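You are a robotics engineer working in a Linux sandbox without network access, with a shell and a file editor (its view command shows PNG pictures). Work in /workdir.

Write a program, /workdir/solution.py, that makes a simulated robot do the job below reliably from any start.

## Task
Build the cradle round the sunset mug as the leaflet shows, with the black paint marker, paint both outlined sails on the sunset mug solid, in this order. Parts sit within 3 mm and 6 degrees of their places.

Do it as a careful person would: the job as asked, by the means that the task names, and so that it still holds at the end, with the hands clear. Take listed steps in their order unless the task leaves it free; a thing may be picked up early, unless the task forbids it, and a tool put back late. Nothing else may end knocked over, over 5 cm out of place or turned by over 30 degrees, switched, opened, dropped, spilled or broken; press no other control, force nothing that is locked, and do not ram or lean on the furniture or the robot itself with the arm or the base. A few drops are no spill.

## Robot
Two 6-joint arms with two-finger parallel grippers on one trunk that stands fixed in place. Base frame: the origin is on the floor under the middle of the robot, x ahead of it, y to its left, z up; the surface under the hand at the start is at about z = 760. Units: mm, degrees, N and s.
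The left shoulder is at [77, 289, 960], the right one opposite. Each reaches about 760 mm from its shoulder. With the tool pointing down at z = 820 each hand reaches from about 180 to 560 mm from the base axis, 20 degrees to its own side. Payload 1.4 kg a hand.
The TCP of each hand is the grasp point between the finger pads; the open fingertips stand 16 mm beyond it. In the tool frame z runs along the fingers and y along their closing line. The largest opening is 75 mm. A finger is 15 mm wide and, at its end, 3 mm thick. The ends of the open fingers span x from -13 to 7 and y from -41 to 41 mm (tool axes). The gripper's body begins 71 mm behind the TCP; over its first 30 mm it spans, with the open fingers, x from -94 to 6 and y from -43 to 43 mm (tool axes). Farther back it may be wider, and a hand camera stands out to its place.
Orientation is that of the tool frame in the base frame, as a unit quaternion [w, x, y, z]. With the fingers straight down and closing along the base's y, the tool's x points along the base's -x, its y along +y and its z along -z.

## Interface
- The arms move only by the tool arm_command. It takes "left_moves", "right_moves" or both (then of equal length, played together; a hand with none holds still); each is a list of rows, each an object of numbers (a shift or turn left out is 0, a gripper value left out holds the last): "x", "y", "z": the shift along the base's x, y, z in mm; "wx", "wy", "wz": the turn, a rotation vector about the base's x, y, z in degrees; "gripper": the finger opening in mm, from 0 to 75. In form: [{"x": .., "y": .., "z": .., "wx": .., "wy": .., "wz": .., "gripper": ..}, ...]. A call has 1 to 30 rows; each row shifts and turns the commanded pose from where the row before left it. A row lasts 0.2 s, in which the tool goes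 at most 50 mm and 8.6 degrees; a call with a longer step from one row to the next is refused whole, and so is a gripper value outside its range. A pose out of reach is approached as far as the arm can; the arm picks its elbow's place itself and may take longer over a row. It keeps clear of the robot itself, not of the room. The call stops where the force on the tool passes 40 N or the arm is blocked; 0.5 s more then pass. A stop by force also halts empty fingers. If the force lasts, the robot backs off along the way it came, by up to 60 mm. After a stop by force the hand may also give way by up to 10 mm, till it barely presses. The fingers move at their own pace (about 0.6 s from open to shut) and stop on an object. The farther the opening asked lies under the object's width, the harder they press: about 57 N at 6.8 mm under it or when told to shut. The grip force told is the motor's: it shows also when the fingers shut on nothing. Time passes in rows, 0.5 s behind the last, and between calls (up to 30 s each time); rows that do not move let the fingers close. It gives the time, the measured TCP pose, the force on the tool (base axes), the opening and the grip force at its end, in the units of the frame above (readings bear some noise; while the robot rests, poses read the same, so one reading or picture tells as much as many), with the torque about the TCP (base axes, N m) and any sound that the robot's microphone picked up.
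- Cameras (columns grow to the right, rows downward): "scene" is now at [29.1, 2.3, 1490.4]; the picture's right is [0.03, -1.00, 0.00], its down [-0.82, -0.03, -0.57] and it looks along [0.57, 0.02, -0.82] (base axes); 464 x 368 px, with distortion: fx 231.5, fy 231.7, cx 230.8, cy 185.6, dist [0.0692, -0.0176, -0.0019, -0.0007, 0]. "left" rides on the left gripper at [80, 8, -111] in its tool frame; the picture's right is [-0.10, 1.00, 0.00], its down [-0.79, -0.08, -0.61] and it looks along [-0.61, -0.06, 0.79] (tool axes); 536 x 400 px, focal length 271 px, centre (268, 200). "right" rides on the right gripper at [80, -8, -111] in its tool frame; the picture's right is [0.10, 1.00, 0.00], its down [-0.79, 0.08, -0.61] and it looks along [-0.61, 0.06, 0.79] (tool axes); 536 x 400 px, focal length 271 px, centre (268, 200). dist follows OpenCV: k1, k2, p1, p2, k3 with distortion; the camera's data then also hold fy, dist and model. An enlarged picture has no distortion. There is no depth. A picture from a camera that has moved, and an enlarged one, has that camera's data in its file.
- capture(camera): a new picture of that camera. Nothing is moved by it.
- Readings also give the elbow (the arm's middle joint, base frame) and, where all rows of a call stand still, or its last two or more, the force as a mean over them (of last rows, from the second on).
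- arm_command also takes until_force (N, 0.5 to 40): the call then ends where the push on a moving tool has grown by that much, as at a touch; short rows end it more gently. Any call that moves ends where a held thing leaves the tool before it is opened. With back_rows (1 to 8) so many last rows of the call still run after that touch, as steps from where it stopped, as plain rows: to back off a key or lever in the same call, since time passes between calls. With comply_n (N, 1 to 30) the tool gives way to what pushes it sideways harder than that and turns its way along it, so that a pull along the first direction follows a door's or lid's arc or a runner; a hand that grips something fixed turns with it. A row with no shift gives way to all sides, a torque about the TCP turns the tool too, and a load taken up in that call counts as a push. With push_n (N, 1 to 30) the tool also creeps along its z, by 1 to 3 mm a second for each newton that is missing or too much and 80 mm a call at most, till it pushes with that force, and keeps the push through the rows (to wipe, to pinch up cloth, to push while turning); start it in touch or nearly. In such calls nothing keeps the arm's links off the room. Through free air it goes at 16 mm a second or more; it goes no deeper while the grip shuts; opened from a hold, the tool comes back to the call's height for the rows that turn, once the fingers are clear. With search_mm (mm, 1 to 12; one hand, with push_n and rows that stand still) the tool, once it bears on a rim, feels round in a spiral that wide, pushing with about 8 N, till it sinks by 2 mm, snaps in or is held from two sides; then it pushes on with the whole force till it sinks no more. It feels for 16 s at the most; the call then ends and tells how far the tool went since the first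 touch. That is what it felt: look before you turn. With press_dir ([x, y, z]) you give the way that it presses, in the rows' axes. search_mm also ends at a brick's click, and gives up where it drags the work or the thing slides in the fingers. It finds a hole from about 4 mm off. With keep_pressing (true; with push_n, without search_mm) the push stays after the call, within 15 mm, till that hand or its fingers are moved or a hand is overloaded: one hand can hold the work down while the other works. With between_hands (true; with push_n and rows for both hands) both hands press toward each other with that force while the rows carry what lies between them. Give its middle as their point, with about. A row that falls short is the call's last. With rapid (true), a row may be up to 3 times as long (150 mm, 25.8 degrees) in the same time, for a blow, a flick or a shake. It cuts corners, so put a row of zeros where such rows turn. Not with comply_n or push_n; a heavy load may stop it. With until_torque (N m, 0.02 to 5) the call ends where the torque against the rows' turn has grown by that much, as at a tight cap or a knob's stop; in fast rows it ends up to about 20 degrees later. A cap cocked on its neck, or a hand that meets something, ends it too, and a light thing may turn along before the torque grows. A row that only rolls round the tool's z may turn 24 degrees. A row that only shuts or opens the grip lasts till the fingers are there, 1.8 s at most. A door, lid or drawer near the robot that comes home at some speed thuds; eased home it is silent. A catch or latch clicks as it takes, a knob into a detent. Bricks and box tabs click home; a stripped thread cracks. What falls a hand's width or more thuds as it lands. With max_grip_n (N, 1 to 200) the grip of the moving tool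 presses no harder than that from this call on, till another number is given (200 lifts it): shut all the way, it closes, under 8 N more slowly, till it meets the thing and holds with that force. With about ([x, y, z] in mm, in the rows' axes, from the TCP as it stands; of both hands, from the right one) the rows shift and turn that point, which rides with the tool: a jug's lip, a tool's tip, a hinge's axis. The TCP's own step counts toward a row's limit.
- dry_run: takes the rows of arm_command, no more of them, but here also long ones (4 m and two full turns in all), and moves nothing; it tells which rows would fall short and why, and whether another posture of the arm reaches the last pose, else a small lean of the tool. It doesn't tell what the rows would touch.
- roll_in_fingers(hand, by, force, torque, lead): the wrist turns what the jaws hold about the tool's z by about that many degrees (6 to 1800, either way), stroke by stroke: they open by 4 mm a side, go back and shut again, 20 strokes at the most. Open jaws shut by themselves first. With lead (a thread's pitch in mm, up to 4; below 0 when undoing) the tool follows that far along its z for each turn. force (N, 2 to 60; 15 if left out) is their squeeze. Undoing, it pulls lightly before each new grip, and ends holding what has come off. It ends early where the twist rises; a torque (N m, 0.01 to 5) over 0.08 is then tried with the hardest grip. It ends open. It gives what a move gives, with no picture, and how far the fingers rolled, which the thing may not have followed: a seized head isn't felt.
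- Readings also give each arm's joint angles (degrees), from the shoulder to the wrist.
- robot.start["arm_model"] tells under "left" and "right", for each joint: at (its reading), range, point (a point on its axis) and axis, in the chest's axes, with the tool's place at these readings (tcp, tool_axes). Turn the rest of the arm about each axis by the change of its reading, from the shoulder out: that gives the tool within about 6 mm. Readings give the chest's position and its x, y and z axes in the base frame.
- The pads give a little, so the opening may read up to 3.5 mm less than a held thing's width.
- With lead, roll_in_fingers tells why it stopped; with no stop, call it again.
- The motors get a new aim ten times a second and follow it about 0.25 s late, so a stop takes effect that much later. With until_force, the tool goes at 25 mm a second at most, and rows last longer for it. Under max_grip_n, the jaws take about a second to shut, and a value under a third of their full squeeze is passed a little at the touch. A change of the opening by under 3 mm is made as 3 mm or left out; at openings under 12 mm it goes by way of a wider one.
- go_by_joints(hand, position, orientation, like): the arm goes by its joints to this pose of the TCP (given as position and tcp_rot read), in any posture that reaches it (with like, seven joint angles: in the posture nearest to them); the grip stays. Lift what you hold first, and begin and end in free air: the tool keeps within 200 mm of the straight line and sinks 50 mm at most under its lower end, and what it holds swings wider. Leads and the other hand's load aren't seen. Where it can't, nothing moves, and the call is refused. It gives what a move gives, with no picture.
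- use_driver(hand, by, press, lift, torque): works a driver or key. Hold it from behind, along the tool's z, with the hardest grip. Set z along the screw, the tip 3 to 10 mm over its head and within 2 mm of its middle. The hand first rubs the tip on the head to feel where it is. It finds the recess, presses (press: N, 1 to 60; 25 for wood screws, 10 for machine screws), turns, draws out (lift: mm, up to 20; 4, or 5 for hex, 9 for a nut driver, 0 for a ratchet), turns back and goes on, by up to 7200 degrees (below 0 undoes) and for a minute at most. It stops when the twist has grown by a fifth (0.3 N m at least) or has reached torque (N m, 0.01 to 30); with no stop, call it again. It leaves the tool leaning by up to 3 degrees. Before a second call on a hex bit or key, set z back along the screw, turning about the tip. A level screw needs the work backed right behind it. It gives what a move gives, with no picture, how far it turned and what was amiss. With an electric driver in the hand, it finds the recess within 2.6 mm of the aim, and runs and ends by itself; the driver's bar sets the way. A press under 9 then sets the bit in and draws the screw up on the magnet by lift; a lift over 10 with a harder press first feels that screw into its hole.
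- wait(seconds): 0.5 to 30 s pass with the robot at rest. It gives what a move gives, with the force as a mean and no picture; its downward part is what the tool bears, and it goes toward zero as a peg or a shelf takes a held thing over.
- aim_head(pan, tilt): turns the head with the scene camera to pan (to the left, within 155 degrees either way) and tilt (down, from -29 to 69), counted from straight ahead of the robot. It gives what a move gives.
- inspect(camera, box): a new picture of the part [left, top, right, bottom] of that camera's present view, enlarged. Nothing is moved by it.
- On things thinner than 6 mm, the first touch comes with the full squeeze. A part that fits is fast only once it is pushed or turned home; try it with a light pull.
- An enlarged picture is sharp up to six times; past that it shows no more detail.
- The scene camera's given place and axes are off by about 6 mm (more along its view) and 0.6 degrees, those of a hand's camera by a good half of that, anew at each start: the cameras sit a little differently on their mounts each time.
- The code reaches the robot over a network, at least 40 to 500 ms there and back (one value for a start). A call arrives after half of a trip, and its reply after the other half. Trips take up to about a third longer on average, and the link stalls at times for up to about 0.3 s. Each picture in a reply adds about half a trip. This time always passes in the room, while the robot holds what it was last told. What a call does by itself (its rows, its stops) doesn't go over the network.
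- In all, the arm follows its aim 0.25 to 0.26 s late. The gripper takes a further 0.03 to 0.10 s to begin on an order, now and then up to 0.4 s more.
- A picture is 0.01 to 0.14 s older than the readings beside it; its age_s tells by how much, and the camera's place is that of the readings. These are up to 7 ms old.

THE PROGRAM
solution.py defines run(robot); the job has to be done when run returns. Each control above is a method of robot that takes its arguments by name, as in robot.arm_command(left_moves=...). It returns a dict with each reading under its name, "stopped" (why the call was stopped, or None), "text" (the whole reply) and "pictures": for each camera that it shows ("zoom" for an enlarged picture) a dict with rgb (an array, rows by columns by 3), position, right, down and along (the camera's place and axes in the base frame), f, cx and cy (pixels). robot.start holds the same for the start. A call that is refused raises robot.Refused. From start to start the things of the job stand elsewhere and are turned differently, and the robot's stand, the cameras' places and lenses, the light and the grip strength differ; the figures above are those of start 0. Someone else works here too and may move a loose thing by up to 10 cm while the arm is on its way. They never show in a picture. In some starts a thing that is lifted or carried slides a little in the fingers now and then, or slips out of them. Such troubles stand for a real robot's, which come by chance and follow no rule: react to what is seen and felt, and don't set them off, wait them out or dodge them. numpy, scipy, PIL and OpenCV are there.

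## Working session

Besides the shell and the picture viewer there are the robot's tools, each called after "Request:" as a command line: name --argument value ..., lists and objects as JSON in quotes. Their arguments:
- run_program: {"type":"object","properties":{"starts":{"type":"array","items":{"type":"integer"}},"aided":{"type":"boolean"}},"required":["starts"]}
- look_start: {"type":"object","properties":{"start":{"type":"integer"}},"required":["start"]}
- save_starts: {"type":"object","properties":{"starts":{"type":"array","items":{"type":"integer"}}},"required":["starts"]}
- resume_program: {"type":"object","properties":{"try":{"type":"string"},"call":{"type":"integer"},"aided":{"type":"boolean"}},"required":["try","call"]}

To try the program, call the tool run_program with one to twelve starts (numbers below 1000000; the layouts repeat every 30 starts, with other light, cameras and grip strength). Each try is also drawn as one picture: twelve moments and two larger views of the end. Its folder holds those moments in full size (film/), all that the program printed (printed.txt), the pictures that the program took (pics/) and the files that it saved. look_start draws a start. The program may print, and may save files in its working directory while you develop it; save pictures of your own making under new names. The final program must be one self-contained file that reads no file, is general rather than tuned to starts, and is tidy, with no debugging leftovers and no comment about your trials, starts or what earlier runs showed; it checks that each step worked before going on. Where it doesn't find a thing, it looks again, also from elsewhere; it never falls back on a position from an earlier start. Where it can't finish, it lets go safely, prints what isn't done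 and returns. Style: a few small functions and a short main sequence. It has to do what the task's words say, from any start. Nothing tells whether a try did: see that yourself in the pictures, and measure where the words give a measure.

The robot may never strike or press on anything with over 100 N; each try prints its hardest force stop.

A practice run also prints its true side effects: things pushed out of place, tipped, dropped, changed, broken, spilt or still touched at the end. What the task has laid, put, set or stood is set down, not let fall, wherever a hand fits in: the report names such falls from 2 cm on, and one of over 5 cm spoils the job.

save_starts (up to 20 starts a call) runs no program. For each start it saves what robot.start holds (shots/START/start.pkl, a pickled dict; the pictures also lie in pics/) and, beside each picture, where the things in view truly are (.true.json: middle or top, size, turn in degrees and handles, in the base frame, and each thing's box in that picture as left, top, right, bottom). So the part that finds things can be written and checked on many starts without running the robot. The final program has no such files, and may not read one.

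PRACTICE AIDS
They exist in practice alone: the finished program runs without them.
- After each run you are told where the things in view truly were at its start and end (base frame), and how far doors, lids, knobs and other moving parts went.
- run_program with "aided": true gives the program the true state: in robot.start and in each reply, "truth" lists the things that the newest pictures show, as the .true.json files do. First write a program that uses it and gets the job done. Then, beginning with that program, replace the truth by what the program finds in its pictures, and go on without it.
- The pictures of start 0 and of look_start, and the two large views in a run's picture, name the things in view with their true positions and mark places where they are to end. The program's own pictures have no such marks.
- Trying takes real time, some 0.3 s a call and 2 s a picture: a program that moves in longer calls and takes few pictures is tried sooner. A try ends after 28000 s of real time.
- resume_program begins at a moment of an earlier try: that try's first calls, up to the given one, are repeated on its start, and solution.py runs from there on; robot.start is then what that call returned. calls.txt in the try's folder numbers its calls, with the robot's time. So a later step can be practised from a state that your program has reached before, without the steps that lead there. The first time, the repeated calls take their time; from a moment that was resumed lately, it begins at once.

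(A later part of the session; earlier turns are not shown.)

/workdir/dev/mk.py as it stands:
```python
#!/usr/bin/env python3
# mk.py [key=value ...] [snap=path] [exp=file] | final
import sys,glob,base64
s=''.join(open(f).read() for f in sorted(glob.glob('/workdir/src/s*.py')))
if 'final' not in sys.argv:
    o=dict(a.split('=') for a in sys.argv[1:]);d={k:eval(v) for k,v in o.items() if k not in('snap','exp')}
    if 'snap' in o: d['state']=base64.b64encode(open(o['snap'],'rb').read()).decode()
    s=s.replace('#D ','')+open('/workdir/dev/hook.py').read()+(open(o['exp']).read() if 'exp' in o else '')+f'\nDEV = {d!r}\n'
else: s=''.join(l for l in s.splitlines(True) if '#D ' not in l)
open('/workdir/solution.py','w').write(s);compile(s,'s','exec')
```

```bash
cd /workdir/dev && python mk.py final && cd .. && python -m py_compile solution.py && wc solution.py && grep -n -E "DEV|LOG|#D|pickle|open\(|truth|start [0-9]" solution.py | head -20; df -h /workdir | tail -1
```

```text
 1768 11629 89360 solution.py
/dev/vda        252G   11G   71G  14% /
```

```bash
cd /workdir && sed -n 1,60p solution.py; echo ...; tail -150 solution.py
```

```text
"""Builds the mug cradle as its leaflet shows, then paints the mug's two sails solid.

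Things are found by fitting their shapes to pictures: roughly in the head camera, exactly in the
camera of the hand that works on them. Lengths are in mm, angles in degrees, poses 4 x 4 matrices.
"""
from collections import namedtuple
from contextlib import suppress
from functools import cached_property
from itertools import product

import cv2
import numpy as np
from numpy.linalg import inv, norm
from scipy.spatial import ConvexHull
from scipy.spatial.transform import Rotation

TABLE = 760.0
SIDE = {"left": 1, "right": -1}
X, Y, Z = np.eye(3)
SIGHT = np.array([-.58, 0, .81])  # from a hand's camera to its TCP, in the tool's axes


class Setback(Exception):
    """A step did not work out; it may after a fresh look."""


# ---------------------------------------------------------------- poses

def shift(*p):
    T = np.eye(4)
    T[:3, 3] = np.ravel(p)
    return T


def turn(axes, *angles):
    """Turns about the moving axes, one after the other."""
    T = np.eye(4)
    for axis, angle in zip(axes, np.radians(angles)):
        i, j = {"x": (1, 2), "y": (2, 0), "z": (0, 1)}[axis]
        c, s = np.cos(angle), np.sin(angle)
        T[:, [i, j]] = T[:, [i, j]] @ ((c, -s), (s, c))
    return T


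def frame(y, z, origin=(0, 0, 0)):
    T = shift(origin)
    T[:3, :3] = np.c_[np.cross(y, z), y, z]
    return T


def spot(T):
    return T[..., :3, 3]


def moved_to(T, p):
    return shift(p - spot(T)) @ T


def apply(T, points):
    return np.asarray(points, float) @ T[:3, :3].T + T[:3, 3]
...
        self.move(self.drop * DIP + BRACE)
        if goal[1] - self.at[1] > 1.7:
            raise Setback("the nib has landed short")

    def lift(self):
        if self.down:
            self.down = False
            self.move(self.play(0) * SWEEP, look=False)
        self.move(-4.5 * DIP - BRACE, look=False)

    def hatch(self, area):
        """Paints rows from where the nib is across the greater part of an area."""
        way = 1 if np.median(area[:, 1]) > self.at[1] else -1
        for _ in range(30):
            if norm(area - self.at, axis=1).min() > 5:
                raise Setback("the nib has left the sail")
            if abs(area[:, 1] - self.at[1]).min() < .6:
                for side in (way, -way):
                    self.sweep(lambda: side * max(0, *side * self.row(area)))
            left = (way * (area[:, 1] - self.at[1])).max()
            if left < .65:
                break
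            step = way * min(PITCH, left - .3)
            self.sweep(lambda: np.clip(0, *self.row(area, step) - 1.5 * way))  # so that the swing ends in the area
            self.swing(step)


class Sails:
    """Where the sails are on the chart, where the nib has been, and how far beside that its paint lands (slip).

    A bare patch under speck square mm is not worth another landing."""

    def __init__(self):
        self.mug, self.masks, self.solid, self.speck = None, None, False, .6
        self.traced, self.slip = np.zeros(CHART_SIZE, np.uint8), np.array([-9, -5])

    def colour(self, pen):
        """How colourful the chart looks with the nib out of the way."""
        pen.poise(MIDDLE)
        points = apply(pen.mug.pose, on_mug(np.dstack(np.indices(CHART_SIZE)[::-1])))
        view = pen.arm.look(np.vstack(points), 1)
        colour = np.ptp(sample(cv2.GaussianBlur(view.image, (0, 0), .7), view.project(points)), axis=2)
        return colour / np.median(colour)

    def find(self, pen):
        self.unpainted = self.colour(pen)
        lines = cv2.polylines(0 * self.traced, [on_chart(line) for line in SAILS + [HORIZON]], True, 1, 5)
        by = best_shift(lines, np.arctan(5 * (cv2.GaussianBlur(self.unpainted, (0, 0), 12) - self.unpainted)))
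        self.masks = [cv2.erode(cv2.fillPoly(0 * self.traced, [on_chart(sail + by / DOTS)], 1), disc(1)) for sail in SAILS]

    def bare_patch(self, pen):
        """The largest patch of the sails without paint. Where the print is dark itself, the nib's path tells."""
        painted, telling = self.colour(pen) < .45 * self.unpainted, self.unpainted > .3
        if (painted & telling).sum() > 3 * DOTS ** 2:
            self.slip = best_shift(self.traced, telling * (painted - .5))
        painted = np.where(telling, painted, np.roll(self.traced, self.slip, (1, 0)) > 0)
        bare = cv2.morphologyEx(sum(self.masks) * ~painted, cv2.MORPH_OPEN, np.ones((3, 3)))
        _, labels = cv2.connectedComponents(cv2.morphologyEx(bare, cv2.MORPH_CLOSE, np.ones((1, 41))) * sum(self.masks))
        return bare * (labels == 1 + np.bincount(labels[bare > 0], minlength=2)[1:].argmax())

    def cover(self, pen, patch):
        """Lands the nib well inside the sail, near the patch's far end since it is best drawn inward, and hatches."""
        sail, area = max(self.masks, key=lambda mask: (mask * patch).sum()), 0 * patch
        inland = cv2.distanceTransform(sail, cv2.DIST_L2, 5)[sail > 0]
        inside, patch = (np.argwhere(mask)[:, ::-1] for mask in (sail, patch))
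        far_end = patch[patch[:, 1] < patch[0, 1] + 2 * DOTS, 0].mean(), patch[0, 1]
        start = inside[np.argmax(inland.clip(0, 11) - .05 * norm(inside - far_end, axis=1))]
        fill(area, np.vstack([patch, start + ring(3, 0)[:, :2]]), 1)
        area = sail * cv2.dilate(area, np.ones((1, 5 * DOTS + 1)))  # the nib needs room to swing from row to row
        pen.poise(start - self.slip)
        with suppress(Setback):
            pen.land(pen.places(start - self.slip))
            pen.hatch(pen.places(np.argwhere(area)[:, ::-1] - self.slip))
        pen.lift()
        if pen.path:
            cv2.polylines(self.traced, [on_chart(pen.path)], False, 1, round(LINE_WIDTH * DOTS))

    def paint(self, arms, bench):
        """Takes the marker and fills bare patches till none is left; tells whether the sails were solid."""
        if self.solid or not take_marker(arms, bench, True):
            return self.solid
        pen = Pen(arms[1], bench, bench.the(MUG))
        sight(pen.arm, bench, pen.mug)
        pen.mug = self.mug = Thing(MUG, moved_to((self.mug or pen.mug).pose, spot(pen.mug.pose)))
        if not self.masks:
            self.find(pen)
        for _ in range(14):
            patch = self.bare_patch(pen) if self.traced.any() else cv2.erode(self.masks[0], disc(27))
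            self.solid = patch.sum() < self.speck * DOTS ** 2
            if self.solid:
                break
            self.speck += .12
            self.cover(pen, patch)
        pen.arm.go(shift(30 * Z) @ pen.arm.pose)


# ---------------------------------------------------------------- the job

def clear_hands(arms, bench):
    for arm in arms:
        if arm.held and arm.opening > 3:
            put_aside(arm, bench)
        elif arm.held or arm.squeeze > 5:
            let_go(arm)
        park(arm, bench)


def persist(arms, bench, stages, moves):
    """Looks at the table and makes a move in the first stage that is not done, till all are."""
    trouble = "it took too many moves"
    for _ in range(moves):
        try:
            clear_hands(arms, bench)
            bench.survey()
            if all(stage(arms, bench) for stage in stages):
                return
        except (Setback, bench.robot.Refused) as setback:
            trouble = setback
            print("Trying again:", setback)
    raise Setback(trouble)


def calibrate(arms, bench):
    for arm in arms:
        if not arm.zero.any():
            examine(arm, bench, in_sight(bench, BASE)[0])
            park(arm, bench)
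    return True


def ready_marker(arms, bench):
    """Lays the marker out of the base's way, turned so that it can be taken nib first later."""
    if norm(spot(in_sight(bench, MARKER)[0].pose)[:2] - MARKER_PLACE) < 80:
        return True
    take_marker(arms, bench, False)


def run(robot):
    arms, bench = [Arm(robot, side) for side in SIDE], Bench(robot)
    robot.aim_head(pan=0, tilt=60)
    undone = "the cradle is not complete and the sails are not painted"
    try:
        persist(arms, bench, (calibrate, ready_marker, fetch_base, add_part), 60)
        undone = "the sails are not painted solid"
        persist(arms, bench, (add_part, centre_mug, Sails().paint), 20)
        print("The cradle is built and both sails are painted solid.")
    except Setback as trouble:
        print(f"Not done: {undone} ({trouble}).")
    with suppress(Setback, robot.Refused):
        clear_hands(arms, bench)
```

Request:
run_program --starts '[130,131,132,133,134,135,136,137]'

```text
start 130: the program ran to its end; ended at 2186 s after 1565 calls; force stops 0; side effects: none; picture: runs/049_start130/film.png
truly, at the start (base frame, mm): vee block middle [416.0, 232.0, 792.0], turned -89.0 degrees; vee block middle [468.0, 233.0, 792.0], turned -89.0 degrees; stop peg middle [444.0, 154.0, 802.0], turned -89.0 degrees; stop peg middle [445.0, 110.0, 802.0], turned -89.0 degrees; stop peg middle [446.0, 66.0, 802.0], turned -89.0 degrees; hand rest middle [402.0, 435.0, 793.0], turned -28.0 degrees; cork pad middle [401.0, 332.0, 781.0], turned 164.0 degrees; sunset mug middle [590.0, -15.0, 792.0], turned -83.0 degrees; black paint marker middle [444.0, -94.0, 766.0], turned 160.0 degrees; small ware board middle [443.0, 214.0, 770.0], turned -89.0 degrees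; wheel head middle [615.0, 300.0, 816.0], turned to -0.0 degrees (shut 0.0, open 360.0); cradle base middle [575.0, -205.0, 771.0], turned -90.0 degrees; banding wheel middle [615.0, 300.0, 780.0], turned -90.0 degrees; cap of the black marker middle [556.0, -393.0, 766.0], turned -48.0 degrees
truly, at the end (base frame, mm): vee block middle [393.0, -236.0, 795.0], turned -176.0 degrees; vee block middle [397.0, -296.0, 795.0], turned 4.0 degrees; stop peg middle [397.0, -323.0, 805.0], turned 171.0 degrees; stop peg middle [390.0, -210.0, 805.0], turned 23.0 degrees; stop peg middle [340.0, -301.0, 805.0], turned -104.0 degrees; hand rest middle [465.0, -274.0, 806.0], turned -176.0 degrees; cork pad middle [465.0, -273.0, 842.0], turned -176.0 degrees; sunset mug middle [374.0, -267.0, 844.0], turned 4.0 degrees; black paint marker middle [342.0, -483.0, 766.0], turned 150.0 degrees; test tile middle [480.0, -540.0, 763.0], turned -82.0 degrees; sponge middle [460.0, -700.0, 776.0]; hair dryer middle [553.0, 555.0, 789.0], turned -152.0 degrees; cradle base middle [401.0, -266.0, 771.0], turned 4.0 degrees; hair dryer switch middle [598.0, 546.0, 805.0], slid to -0.0 (shut 0.0, open 16.0); cap of the black marker middle [556.0, -393.0, 766.0], turned -48.0 degrees
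truly, parts that move: wheel head turns from 0 (shut) to 360 (open) degrees: -0 at the start, -0 to -0 on the way, -0 at the end; hair dryer switch slides from 0 (shut) to 16 (open) mm: -0 at the start, -0 to -0 on the way, -0 at the end; nib of the black marker slides from 0 (shut) to 3 (open) mm: -0 at the start, -0 to 0.5 on the way, -0 at the end
The cradle is built and both sails are painted solid.

start 131: the program ran to its end; ended at 1863 s after 1044 calls; force stops 0; side effects: none; picture: runs/049_start131/film.png
truly, at the start (base frame, mm): vee block middle [421.0, 133.0, 792.0], turned -86.0 degrees; vee block middle [473.0, 136.0, 792.0], turned -86.0 degrees; stop peg middle [452.0, 57.0, 802.0], turned -86.0 degrees; stop peg middle [454.0, 13.0, 802.0], turned -86.0 degrees; stop peg middle [457.0, -31.0, 802.0], turned -86.0 degrees; hand rest middle [442.0, 211.0, 803.0], turned -86.0 degrees; cork pad middle [403.0, 340.0, 771.0], turned 163.0 degrees; sunset mug middle [590.0, -115.0, 792.0], turned -83.0 degrees; black paint marker middle [450.0, -216.0, 766.0], turned 157.0 degrees; small ware board middle [448.0, 117.0, 770.0], turned -86.0 degrees; wheel head middle [615.0, 200.0, 816.0], turned to -0.0 degrees (shut 0.0, open 360.0); banding wheel middle [615.0, 200.0, 780.0], turned -90.0 degrees; cradle base middle [575.0, -305.0, 771.0], turned -90.0 degrees
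truly, at the end (base frame, mm): vee block middle [396.0, -248.0, 795.0], turned -178.0 degrees; vee block middle [399.0, -308.0, 795.0], turned 2.0 degrees; stop peg middle [451.0, 57.0, 802.0], turned -86.0 degrees; stop peg middle [454.0, 13.0, 802.0], turned -86.0 degrees; stop peg middle [347.0, -315.0, 806.0], turned -118.0 degrees; hand rest middle [442.0, 211.0, 803.0], turned -87.0 degrees; cork pad middle [403.0, 340.0, 771.0], turned 163.0 degrees; sunset mug middle [377.0, -273.0, 838.0], turned 2.0 degrees; black paint marker middle [329.0, -476.0, 766.0], turned -31.0 degrees; test tile middle [480.0, -640.0, 763.0], turned -82.0 degrees; hair dryer middle [553.0, 455.0, 789.0], turned -152.0 degrees; cradle base middle [405.0, -279.0, 771.0], turned 2.0 degrees; cap of the black marker middle [547.0, -521.0, 766.0], turned -51.0 degrees; sponge middle [460.0, -800.0, 776.0]
truly, parts that move: wheel head turns from 0 (shut) to 360 (open) degrees: -0 at the start, -0 to -0 on the way, -0 at the end; hair dryer switch slides from 0 (shut) to 16 (open) mm: -0 at the start, -0 to -0 on the way, -0 at the end; nib of the black marker slides from 0 (shut) to 3 (open) mm: -0 at the start, -0 to -0 on the way, -0 at the end
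 again: the sunset mug is not where it was
Trying again: the sunset mug is not where it was
Trying again: the sunset mug is not where it was
Trying again: the sunset mug is not where it was
Trying again: the sunset mug is not where it was
Trying again: the sunset mug is not where it was
Trying again: the sunset mug is not where it was
Trying again: the sunset mug is not where it was
Trying again: the sunset mug is not where it was
Trying again: the sunset mug is not where it was
Trying again: the sunset mug is not where it was
Trying again: the sunset mug is not where it was
Trying again: the sunset mug is not where it was
Trying again: the sunset mug is not where it was
Trying again: the sunset mug is not where it was
Trying again: the sunset mug is not where it was
Trying again: the sunset mug is not where it was
Trying again: the sunset mug is not where it was
Trying again: the sunset mug is not where it was
Trying again: the sunset mug is not where it was
Trying again: the sunset mug is not where it was
Trying again: the sunset mug is not where it was
Trying again: the sunset mug is not where it was
Trying again: the sunset mug is not where it was
Trying again: the sunset mug is not where it was
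Trying again: the sunset mug is not where it was
Trying again: the sunset mug is not where it was
Trying again: the sunset mug is not where it was
Trying again: the sunset mug is not where it was
Trying again: the sunset mug is not where it was
Trying again: the sunset mug is not where it was
Trying again: the sunset mug is not where it was
Trying again: the sunset mug is not where it was
Trying again: the sunset mug is not where it was
Trying again: the sunset mug is not where it was
Trying again: the sunset mug is not where it was
Trying again: the sunset mug is not where it was
Trying again: the sunset mug is not where it was
Trying again: the sunset mug is not where it was
Trying again: the sunset mug is not where it was
Trying again: the sunset mug is not where it was
Trying again: the sunset mug is not where it was
Trying again: the sunset mug is not where it was
Trying again: the sunset mug is not where it was
Trying again: the sunset mug is not where it was
Trying again: the sunset mug is not where it was
Trying again: the sunset mug is not where it was
Trying again: the sunset mug is not where it was
Trying again: the sunset mug is not where it was
Not done: the cradle is not complete and the sails are not painted (the sunset mug is not where it was).

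start 132: the program ran to its end; ended at 2304 s after 1458 calls; force stops 0; side effects: none; picture: runs/049_start132/film.png
truly, at the start (base frame, mm): vee block middle [469.0, 188.0, 792.0], turned -90.0 degrees; vee block middle [521.0, 188.0, 792.0], turned -90.0 degrees; stop peg middle [495.0, 110.0, 802.0], turned -90.0 degrees; stop peg middle [495.0, 66.0, 802.0], turned -90.0 degrees; stop peg middle [495.0, 22.0, 802.0], turned -90.0 degrees; hand rest middle [539.0, 57.0, 803.0], turned 18.0 degrees; cork pad middle [426.0, 369.0, 771.0], turned -145.0 degrees; sunset mug middle [640.0, -65.0, 792.0], turned -83.0 degrees; black paint marker middle [435.0, -152.0, 766.0], turned 165.0 degrees; small ware board middle [495.0, 170.0, 770.0], turned -90.0 degrees; wheel head middle [665.0, 250.0, 816.0], turned to -0.0 degrees (shut 0.0, open 360.0); banding wheel middle [665.0, 250.0, 780.0], turned -90.0 degrees; cradle base middle [625.0, -255.0, 771.0], turned -90.0 degrees
truly, at the end (base frame, mm): vee block middle [396.0, -278.0, 795.0], turned 177.0 degrees; vee block middle [394.0, -338.0, 795.0], turned -3.0 degrees; stop peg middle [392.0, -365.0, 805.0], turned -140.0 degrees; stop peg middle [396.0, -252.0, 805.0], turned 34.0 degrees; stop peg middle [336.0, -336.0, 805.0], turned -152.0 degrees; hand rest middle [464.0, -323.0, 806.0], turned 177.0 degrees; cork pad middle [463.0, -323.0, 842.0], turned -3.0 degrees; sunset mug middle [374.0, -309.0, 844.0], turned -3.0 degrees; black paint marker middle [335.0, -520.0, 766.0], turned -29.0 degrees; cradle base middle [401.0, -309.0, 771.0], turned -3.0 degrees; test tile middle [530.0, -590.0, 763.0], turned -82.0 degrees; sponge middle [510.0, -750.0, 776.0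]
truly, parts that move: wheel head turns from 0 (shut) to 360 (open) degrees: -0 at the start, -0 to -0 on the way, -0 at the end; nib of the black marker slides from 0 (shut) to 3 (open) mm: -0 at the start, -0 to 0.6 on the way, -0 at the end; hair dryer switch slides from 0 (shut) to 16 (open) mm: -0 at the start, -0 to -0 on the way, -0 at the end
The cradle is built and both sails are painted solid.

start 133: the program ran to its end; ended at 2038 s after 1320 calls; force stops 0; side effects: none; picture: runs/049_start133/film.png
truly, at the start (base frame, mm): vee block middle [417.0, 148.0, 792.0], turned -88.0 degrees; vee block middle [468.0, 150.0, 792.0], turned -88.0 degrees; stop peg middle [445.0, 71.0, 802.0], turned -88.0 degrees; stop peg middle [447.0, 27.0, 802.0], turned -88.0 degrees; stop peg middle [449.0, -17.0, 802.0], turned -88.0 degrees; hand rest middle [440.0, 226.0, 803.0], turned -88.0 degrees; cork pad middle [391.0, 298.0, 781.0], turned 4.0 degrees; sunset mug middle [590.0, -115.0, 792.0], turned -83.0 degrees; black paint marker middle [446.0, -178.0, 766.0], turned 156.0 degrees; small ware board middle [443.0, 131.0, 770.0], turned -88.0 degrees; wheel head middle [615.0, 200.0, 816.0], turned to -0.0 degrees (shut 0.0, open 360.0); banding wheel middle [615.0, 200.0, 780.0], turned -90.0 degrees; cradle base middle [575.0, -305.0, 771.0], turned -90.0 degrees
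truly, at the end (base frame, mm): vee block middle [406.0, -254.0, 795.0], turned -178.0 degrees; vee block middle [408.0, -314.0, 795.0], turned 2.0 degrees; stop peg middle [409.0, -341.0, 805.0], turned -108.0 degrees; stop peg middle [405.0, -227.0, 805.0], turned 65.0 degrees; stop peg middle [351.0, -317.0, 805.0], turned -125.0 degrees; hand rest middle [477.0, -294.0, 806.0], turned 2.0 degrees; cork pad middle [477.0, -294.0, 842.0], turned 2.0 degrees; sunset mug middle [386.0, -285.0, 844.0], turned 2.0 degrees; black paint marker middle [345.0, -505.0, 766.0], turned 149.0 degrees; test tile middle [480.0, -640.0, 763.0], turned -82.0 degrees; hair dryer middle [553.0, 455.0, 789.0], turned -152.0 degrees; cap of the black marker middle [537.0, -484.0, 766.0], turned -52.0 degrees; sponge middle [460.0, -800.0, 776.0]; cradle base middle [414.0, -284.0, 771.0], turned 2.0 degrees; hair dryer switch middle [598.0, 446.0, 805.0], slid to -0.0 (shut 0.0, open 16.0)
truly, parts that move: wheel head turns from 0 (shut) to 360 (open) degrees: -0 at the start, -0 to -0 on the way, -0 at the end; hair dryer switch slides from 0 (shut) to 16 (open) mm: -0 at the start, -0 to -0 on the way, -0 at the end; nib of the black marker slides from 0 (shut) to 3 (open) mm: -0 at the start, -0 to 0.4 on the way, -0 at the end
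The cradle is built and both sails are painted solid.

start 134: the program ran to its end; ended at 2443 s after 1890 calls; force stops 0; side effects: none; picture: runs/049_start134/film.png
truly, at the start (base frame, mm): vee block middle [410.0, 229.0, 792.0], turned -89.0 degrees; vee block middle [462.0, 230.0, 792.0], turned -89.0 degrees; stop peg middle [437.0, 151.0, 802.0], turned -89.0 degrees; stop peg middle [438.0, 107.0, 802.0], turned -89.0 degrees; stop peg middle [439.0, 63.0, 802.0], turned -89.0 degrees; hand rest middle [435.0, 306.0, 803.0], turned -89.0 degrees; cork pad middle [378.0, 407.0, 771.0], turned 108.0 degrees; sunset mug middle [590.0, -15.0, 792.0], turned -83.0 degrees; black paint marker middle [481.0, -124.0, 766.0], turned 146.0 degrees; hair dryer middle [553.0, 555.0, 789.0], turned -152.0 degrees; cradle base middle [575.0, -205.0, 771.0], turned -90.0 degrees; small ware board middle [436.0, 211.0, 770.0], turned -89.0 degrees; hair dryer switch middle [598.0, 546.0, 805.0], slid to -0.0 (shut 0.0, open 16.0)
truly, at the end (base frame, mm): vee block middle [383.0, -248.0, 795.0], turned 177.0 degrees; vee block middle [380.0, -308.0, 795.0], turned -3.0 degrees; stop peg middle [378.0, -335.0, 805.0], turned -71.0 degrees; stop peg middle [384.0, -221.0, 805.0], turned 40.0 degrees; stop peg middle [323.0, -306.0, 805.0], turned -179.0 degrees; hand rest middle [450.0, -293.0, 806.0], turned 177.0 degrees; cork pad middle [450.0, -293.0, 842.0], turned -3.0 degrees; sunset mug middle [361.0, -278.0, 844.0], turned -3.0 degrees; black paint marker middle [322.0, -504.0, 766.0], turned -30.0 degrees; test tile middle [480.0, -540.0, 763.0], turned -82.0 degrees; sponge middle [460.0, -700.0, 776.0]; cradle base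 middle [388.0, -278.0, 771.0], turned -3.0 degrees; cap of the black marker middle [518.0, -441.0, 766.0], turned -62.0 degrees; hair dryer middle [553.0, 555.0, 789.0], turned -152.0 degrees
truly, parts that move: hair dryer switch slides from 0 (shut) to 16 (open) mm: -0 at the start, -0 to -0 on the way, -0 at the end; nib of the black marker slides from 0 (shut) to 3 (open) mm: -0 at the start, -0 to 0.3 on the way, -0 at the end; wheel head turns from 0 (shut) to 360 (open) degrees: -0 at the start, -0 to -0 on the way, -0 at the end
Trying again: the fingers missed the black paint marker
The cradle is built and both sails are painted solid.

start 135: the program ran to its end; ended at 2158 s after 1410 calls; force stops 0; side effects: none; picture: runs/049_start135/film.png
truly, at the start (base frame, mm): vee block middle [427.0, 196.0, 792.0], turned -88.0 degrees; vee block middle [479.0, 197.0, 792.0], turned -88.0 degrees; stop peg middle [455.0, 118.0, 802.0], turned -88.0 degrees; stop peg middle [456.0, 74.0, 802.0], turned -88.0 degrees; stop peg middle [457.0, 30.0, 802.0], turned -88.0 degrees; hand rest middle [450.0, 273.0, 803.0], turned -88.0 degrees; cork pad middle [407.0, 78.0, 781.0], turned -178.0 degrees; sunset mug middle [590.0, -65.0, 792.0], turned -83.0 degrees; black paint marker middle [470.0, -145.0, 766.0], turned 136.0 degrees; hair dryer middle [553.0, 505.0, 789.0], turned -152.0 degrees; cradle base middle [575.0, -255.0, 771.0], turned -90.0 degrees; hair dryer switch middle [598.0, 496.0, 805.0], slid to -0.0 (shut 0.0, open 16.0); small ware board middle [453.0, 178.0, 770.0], turned -88.0 degrees; cap of the black marker middle [450.0, -464.0, 766.0], turned -73.0 degrees; wheel head middle [615.0, 250.0, 816.0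], turned to -0.0 degrees (shut 0.0, open 360.0)
truly, at the end (base frame, mm): vee block middle [393.0, -263.0, 795.0], turned 178.0 degrees; vee block middle [390.0, -322.0, 795.0], turned -2.0 degrees; stop peg middle [389.0, -350.0, 805.0], turned -179.0 degrees; stop peg middle [393.0, -237.0, 805.0], turned 173.0 degrees; stop peg middle [333.0, -322.0, 805.0], turned -111.0 degrees; hand rest middle [461.0, -308.0, 806.0], turned 178.0 degrees; cork pad middle [461.0, -307.0, 842.0], turned 178.0 degrees; sunset mug middle [370.0, -292.0, 844.0], turned -2.0 degrees; black paint marker middle [311.0, -510.0, 766.0], turned -30.0 degrees; cap of the black marker middle [450.0, -464.0, 766.0], turned -73.0 degrees; test tile middle [480.0, -590.0, 763.0], turned -82.0 degrees; sponge middle [460.0, -750.0, 776.0]; cradle base middle [398.0, -293.0, 771.0], turned -2.0 degrees; hair dryer middle [553.0, 505.0, 789.0], turned -152.0 degrees; hair dryer switch middle [598.0, 496.0, 805.0], slid to -0.0 (shut 0.0, open 16.0)
truly, parts that move: hair dryer switch slides from 0 (shut) to 16 (open) mm: -0 at the start, -0 to -0 on the way, -0 at the end; wheel head turns from 0 (shut) to 360 (open) degrees: -0 at the start, -0 to -0 on the way, -0 at the end; nib of the black marker slides from 0 (shut) to 3 (open) mm: -0 at the start, -0 to -0 on the way, -0 at the end
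Trying again: the right arm stopped in row 6 (right hand): the held thing left the tool; the commanded pose is now the measured one
The cradle is built and both sails are painted solid.

start 136: the program ran to its end; ended at 2084 s after 1425 calls; force stops 0; side effects: none; picture: runs/049_start136/film.png
truly, at the start (base frame, mm): vee block middle [469.0, 138.0, 792.0], turned -90.0 degrees; vee block middle [521.0, 138.0, 792.0], turned -90.0 degrees; stop peg middle [495.0, 60.0, 802.0], turned -90.0 degrees; stop peg middle [495.0, 16.0, 802.0], turned -90.0 degrees; stop peg middle [495.0, -28.0, 802.0], turned -90.0 degrees; hand rest middle [495.0, 215.0, 803.0], turned -90.0 degrees; cork pad middle [559.0, 307.0, 772.0], turned 48.0 degrees; sunset mug middle [640.0, -115.0, 792.0], turned -83.0 degrees; black paint marker middle [532.0, -157.0, 766.0], turned 159.0 degrees; small ware board middle [495.0, 120.0, 770.0], turned -90.0 degrees; hair dryer middle [603.0, 455.0, 789.0], turned -152.0 degrees; hair dryer switch middle [648.0, 446.0, 805.0], slid to -0.0 (shut 0.0, open 16.0); cradle base middle [625.0, -305.0, 771.0], turned -90.0 degrees
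truly, at the end (base frame, mm): vee block middle [406.0, -281.0, 795.0], turned 175.0 degrees; vee block middle [401.0, -342.0, 795.0], turned -5.0 degrees; stop peg middle [400.0, -369.0, 805.0], turned -166.0 degrees; stop peg middle [407.0, -256.0, 805.0], turned -19.0 degrees; stop peg middle [345.0, -339.0, 805.0], turned -126.0 degrees; hand rest middle [473.0, -329.0, 806.0], turned -5.0 degrees; cork pad middle [473.0, -330.0, 842.0], turned 175.0 degrees; sunset mug middle [383.0, -311.0, 844.0], turned -5.0 degrees; black paint marker middle [331.0, -524.0, 766.0], turned -30.0 degrees; cradle base middle [411.0, -313.0, 771.0], turned -4.0 degrees; test tile middle [530.0, -640.0, 763.0], turned -82.0 degrees; sponge middle [510.0, -800.0, 776.0]
truly, parts that move: hair dryer switch slides from 0 (shut) to 16 (open) mm: -0 at the start, -0 to -0 on the way, -0 at the end; wheel head turns from 0 (shut) to 360 (open) degrees: -0 at the start, -0 to -0 on the way, -0 at the end; nib of the black marker slides from 0 (shut) to 3 (open) mm: -0 at the start, -0 to -0 on the way, -0 at the end
The cradle is built and both sails are painted solid.

start 137: the program ran to its end; ended at 2035 s after 1461 calls; force stops 0; side effects: none; picture: runs/049_start137/film.png
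truly, at the start (base frame, mm): vee block middle [430.0, 137.0, 792.0], turned -90.0 degrees; vee block middle [482.0, 137.0, 792.0], turned -90.0 degrees; stop peg middle [456.0, 59.0, 802.0], turned -90.0 degrees; stop peg middle [456.0, 15.0, 802.0], turned -90.0 degrees; stop peg middle [456.0, -29.0, 802.0], turned -90.0 degrees; hand rest middle [436.0, 217.0, 803.0], turned -66.0 degrees; cork pad middle [382.0, 325.0, 771.0], turned -71.0 degrees; sunset mug middle [590.0, -115.0, 792.0], turned -83.0 degrees; black paint marker middle [427.0, -193.0, 766.0], turned 151.0 degrees; small ware board middle [456.0, 119.0, 770.0], turned -90.0 degrees; hair dryer middle [553.0, 455.0, 789.0], turned -152.0 degrees; cradle base middle [575.0, -305.0, 771.0], turned -90.0 degrees; hair dryer switch middle [598.0, 446.0, 805.0], slid to -0.0 (shut 0.0, open 16.0)
truly, at the end (base frame, mm): vee block middle [401.0, -259.0, 795.0], turned -179.0 degrees; vee block middle [402.0, -319.0, 795.0], turned 1.0 degrees; stop peg middle [402.0, -346.0, 805.0], turned -108.0 degrees; stop peg middle [400.0, -232.0, 805.0], turned 62.0 degrees; stop peg middle [345.0, -322.0, 805.0], turned -123.0 degrees; hand rest middle [471.0, -300.0, 806.0], turned 1.0 degrees; cork pad middle [471.0, -300.0, 842.0], turned 1.0 degrees; sunset mug middle [381.0, -290.0, 844.0], turned 1.0 degrees; black paint marker middle [343.0, -505.0, 766.0], turned 150.0 degrees; test tile middle [480.0, -640.0, 763.0], turned -82.0 degrees; cap of the black marker middle [493.0, -505.0, 766.0], turned -57.0 degrees; hair dryer middle [553.0, 455.0, 789.0], turned -152.0 degrees; cradle base middle [408.0, -289.0, 771.0], turned 1.0 degrees; sponge middle [460.0, -800.0, 776.0]; hair dryer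 switch middle [598.0, 446.0, 805.0], slid to -0.0 (shut 0.0, open 16.0)
truly, parts that move: hair dryer switch slides from 0 (shut) to 16 (open) mm: -0 at the start, -0 to -0 on the way, -0 at the end; wheel head turns from 0 (shut) to 360 (open) degrees: -0 at the start, -0 to -0 on the way, -0 at the end; nib of the black marker slides from 0 (shut) to 3 (open) mm: -0 at the start, -0 to 0.2 on the way, -0 at the end
Trying again: the black paint marker is not seen where it should be
The cradle is built and both sails are painted solid.
```

```bash
cd /workdir; uniq -c runs/049_start131/printed.txt; ls runs/049_start131/pics | wc -l; grep -n "is not where it was" src/*.py; wc -l src/*.py
```

```text
      1 Trying again: the sunset mug does not sit right
     51 Trying again: the sunset mug is not where it was
      1 Not done: the cradle is not complete and the sails are not painted (the sunset mug is not where it was).
1272
src/s7_skills.py:62:        raise Setback(f"the {thing.kind.name} is not where it was")
   85 src/s1_geom.py
  243 src/s2_shapes.py
  215 src/s3_vision.py
  192 src/s4_arm.py
  161 src/s5_bench.py
  169 src/s6_plan.py
  396 src/s7_skills.py
  267 src/s8_paint.py
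   54 src/s9_main.py
 1782 total
```

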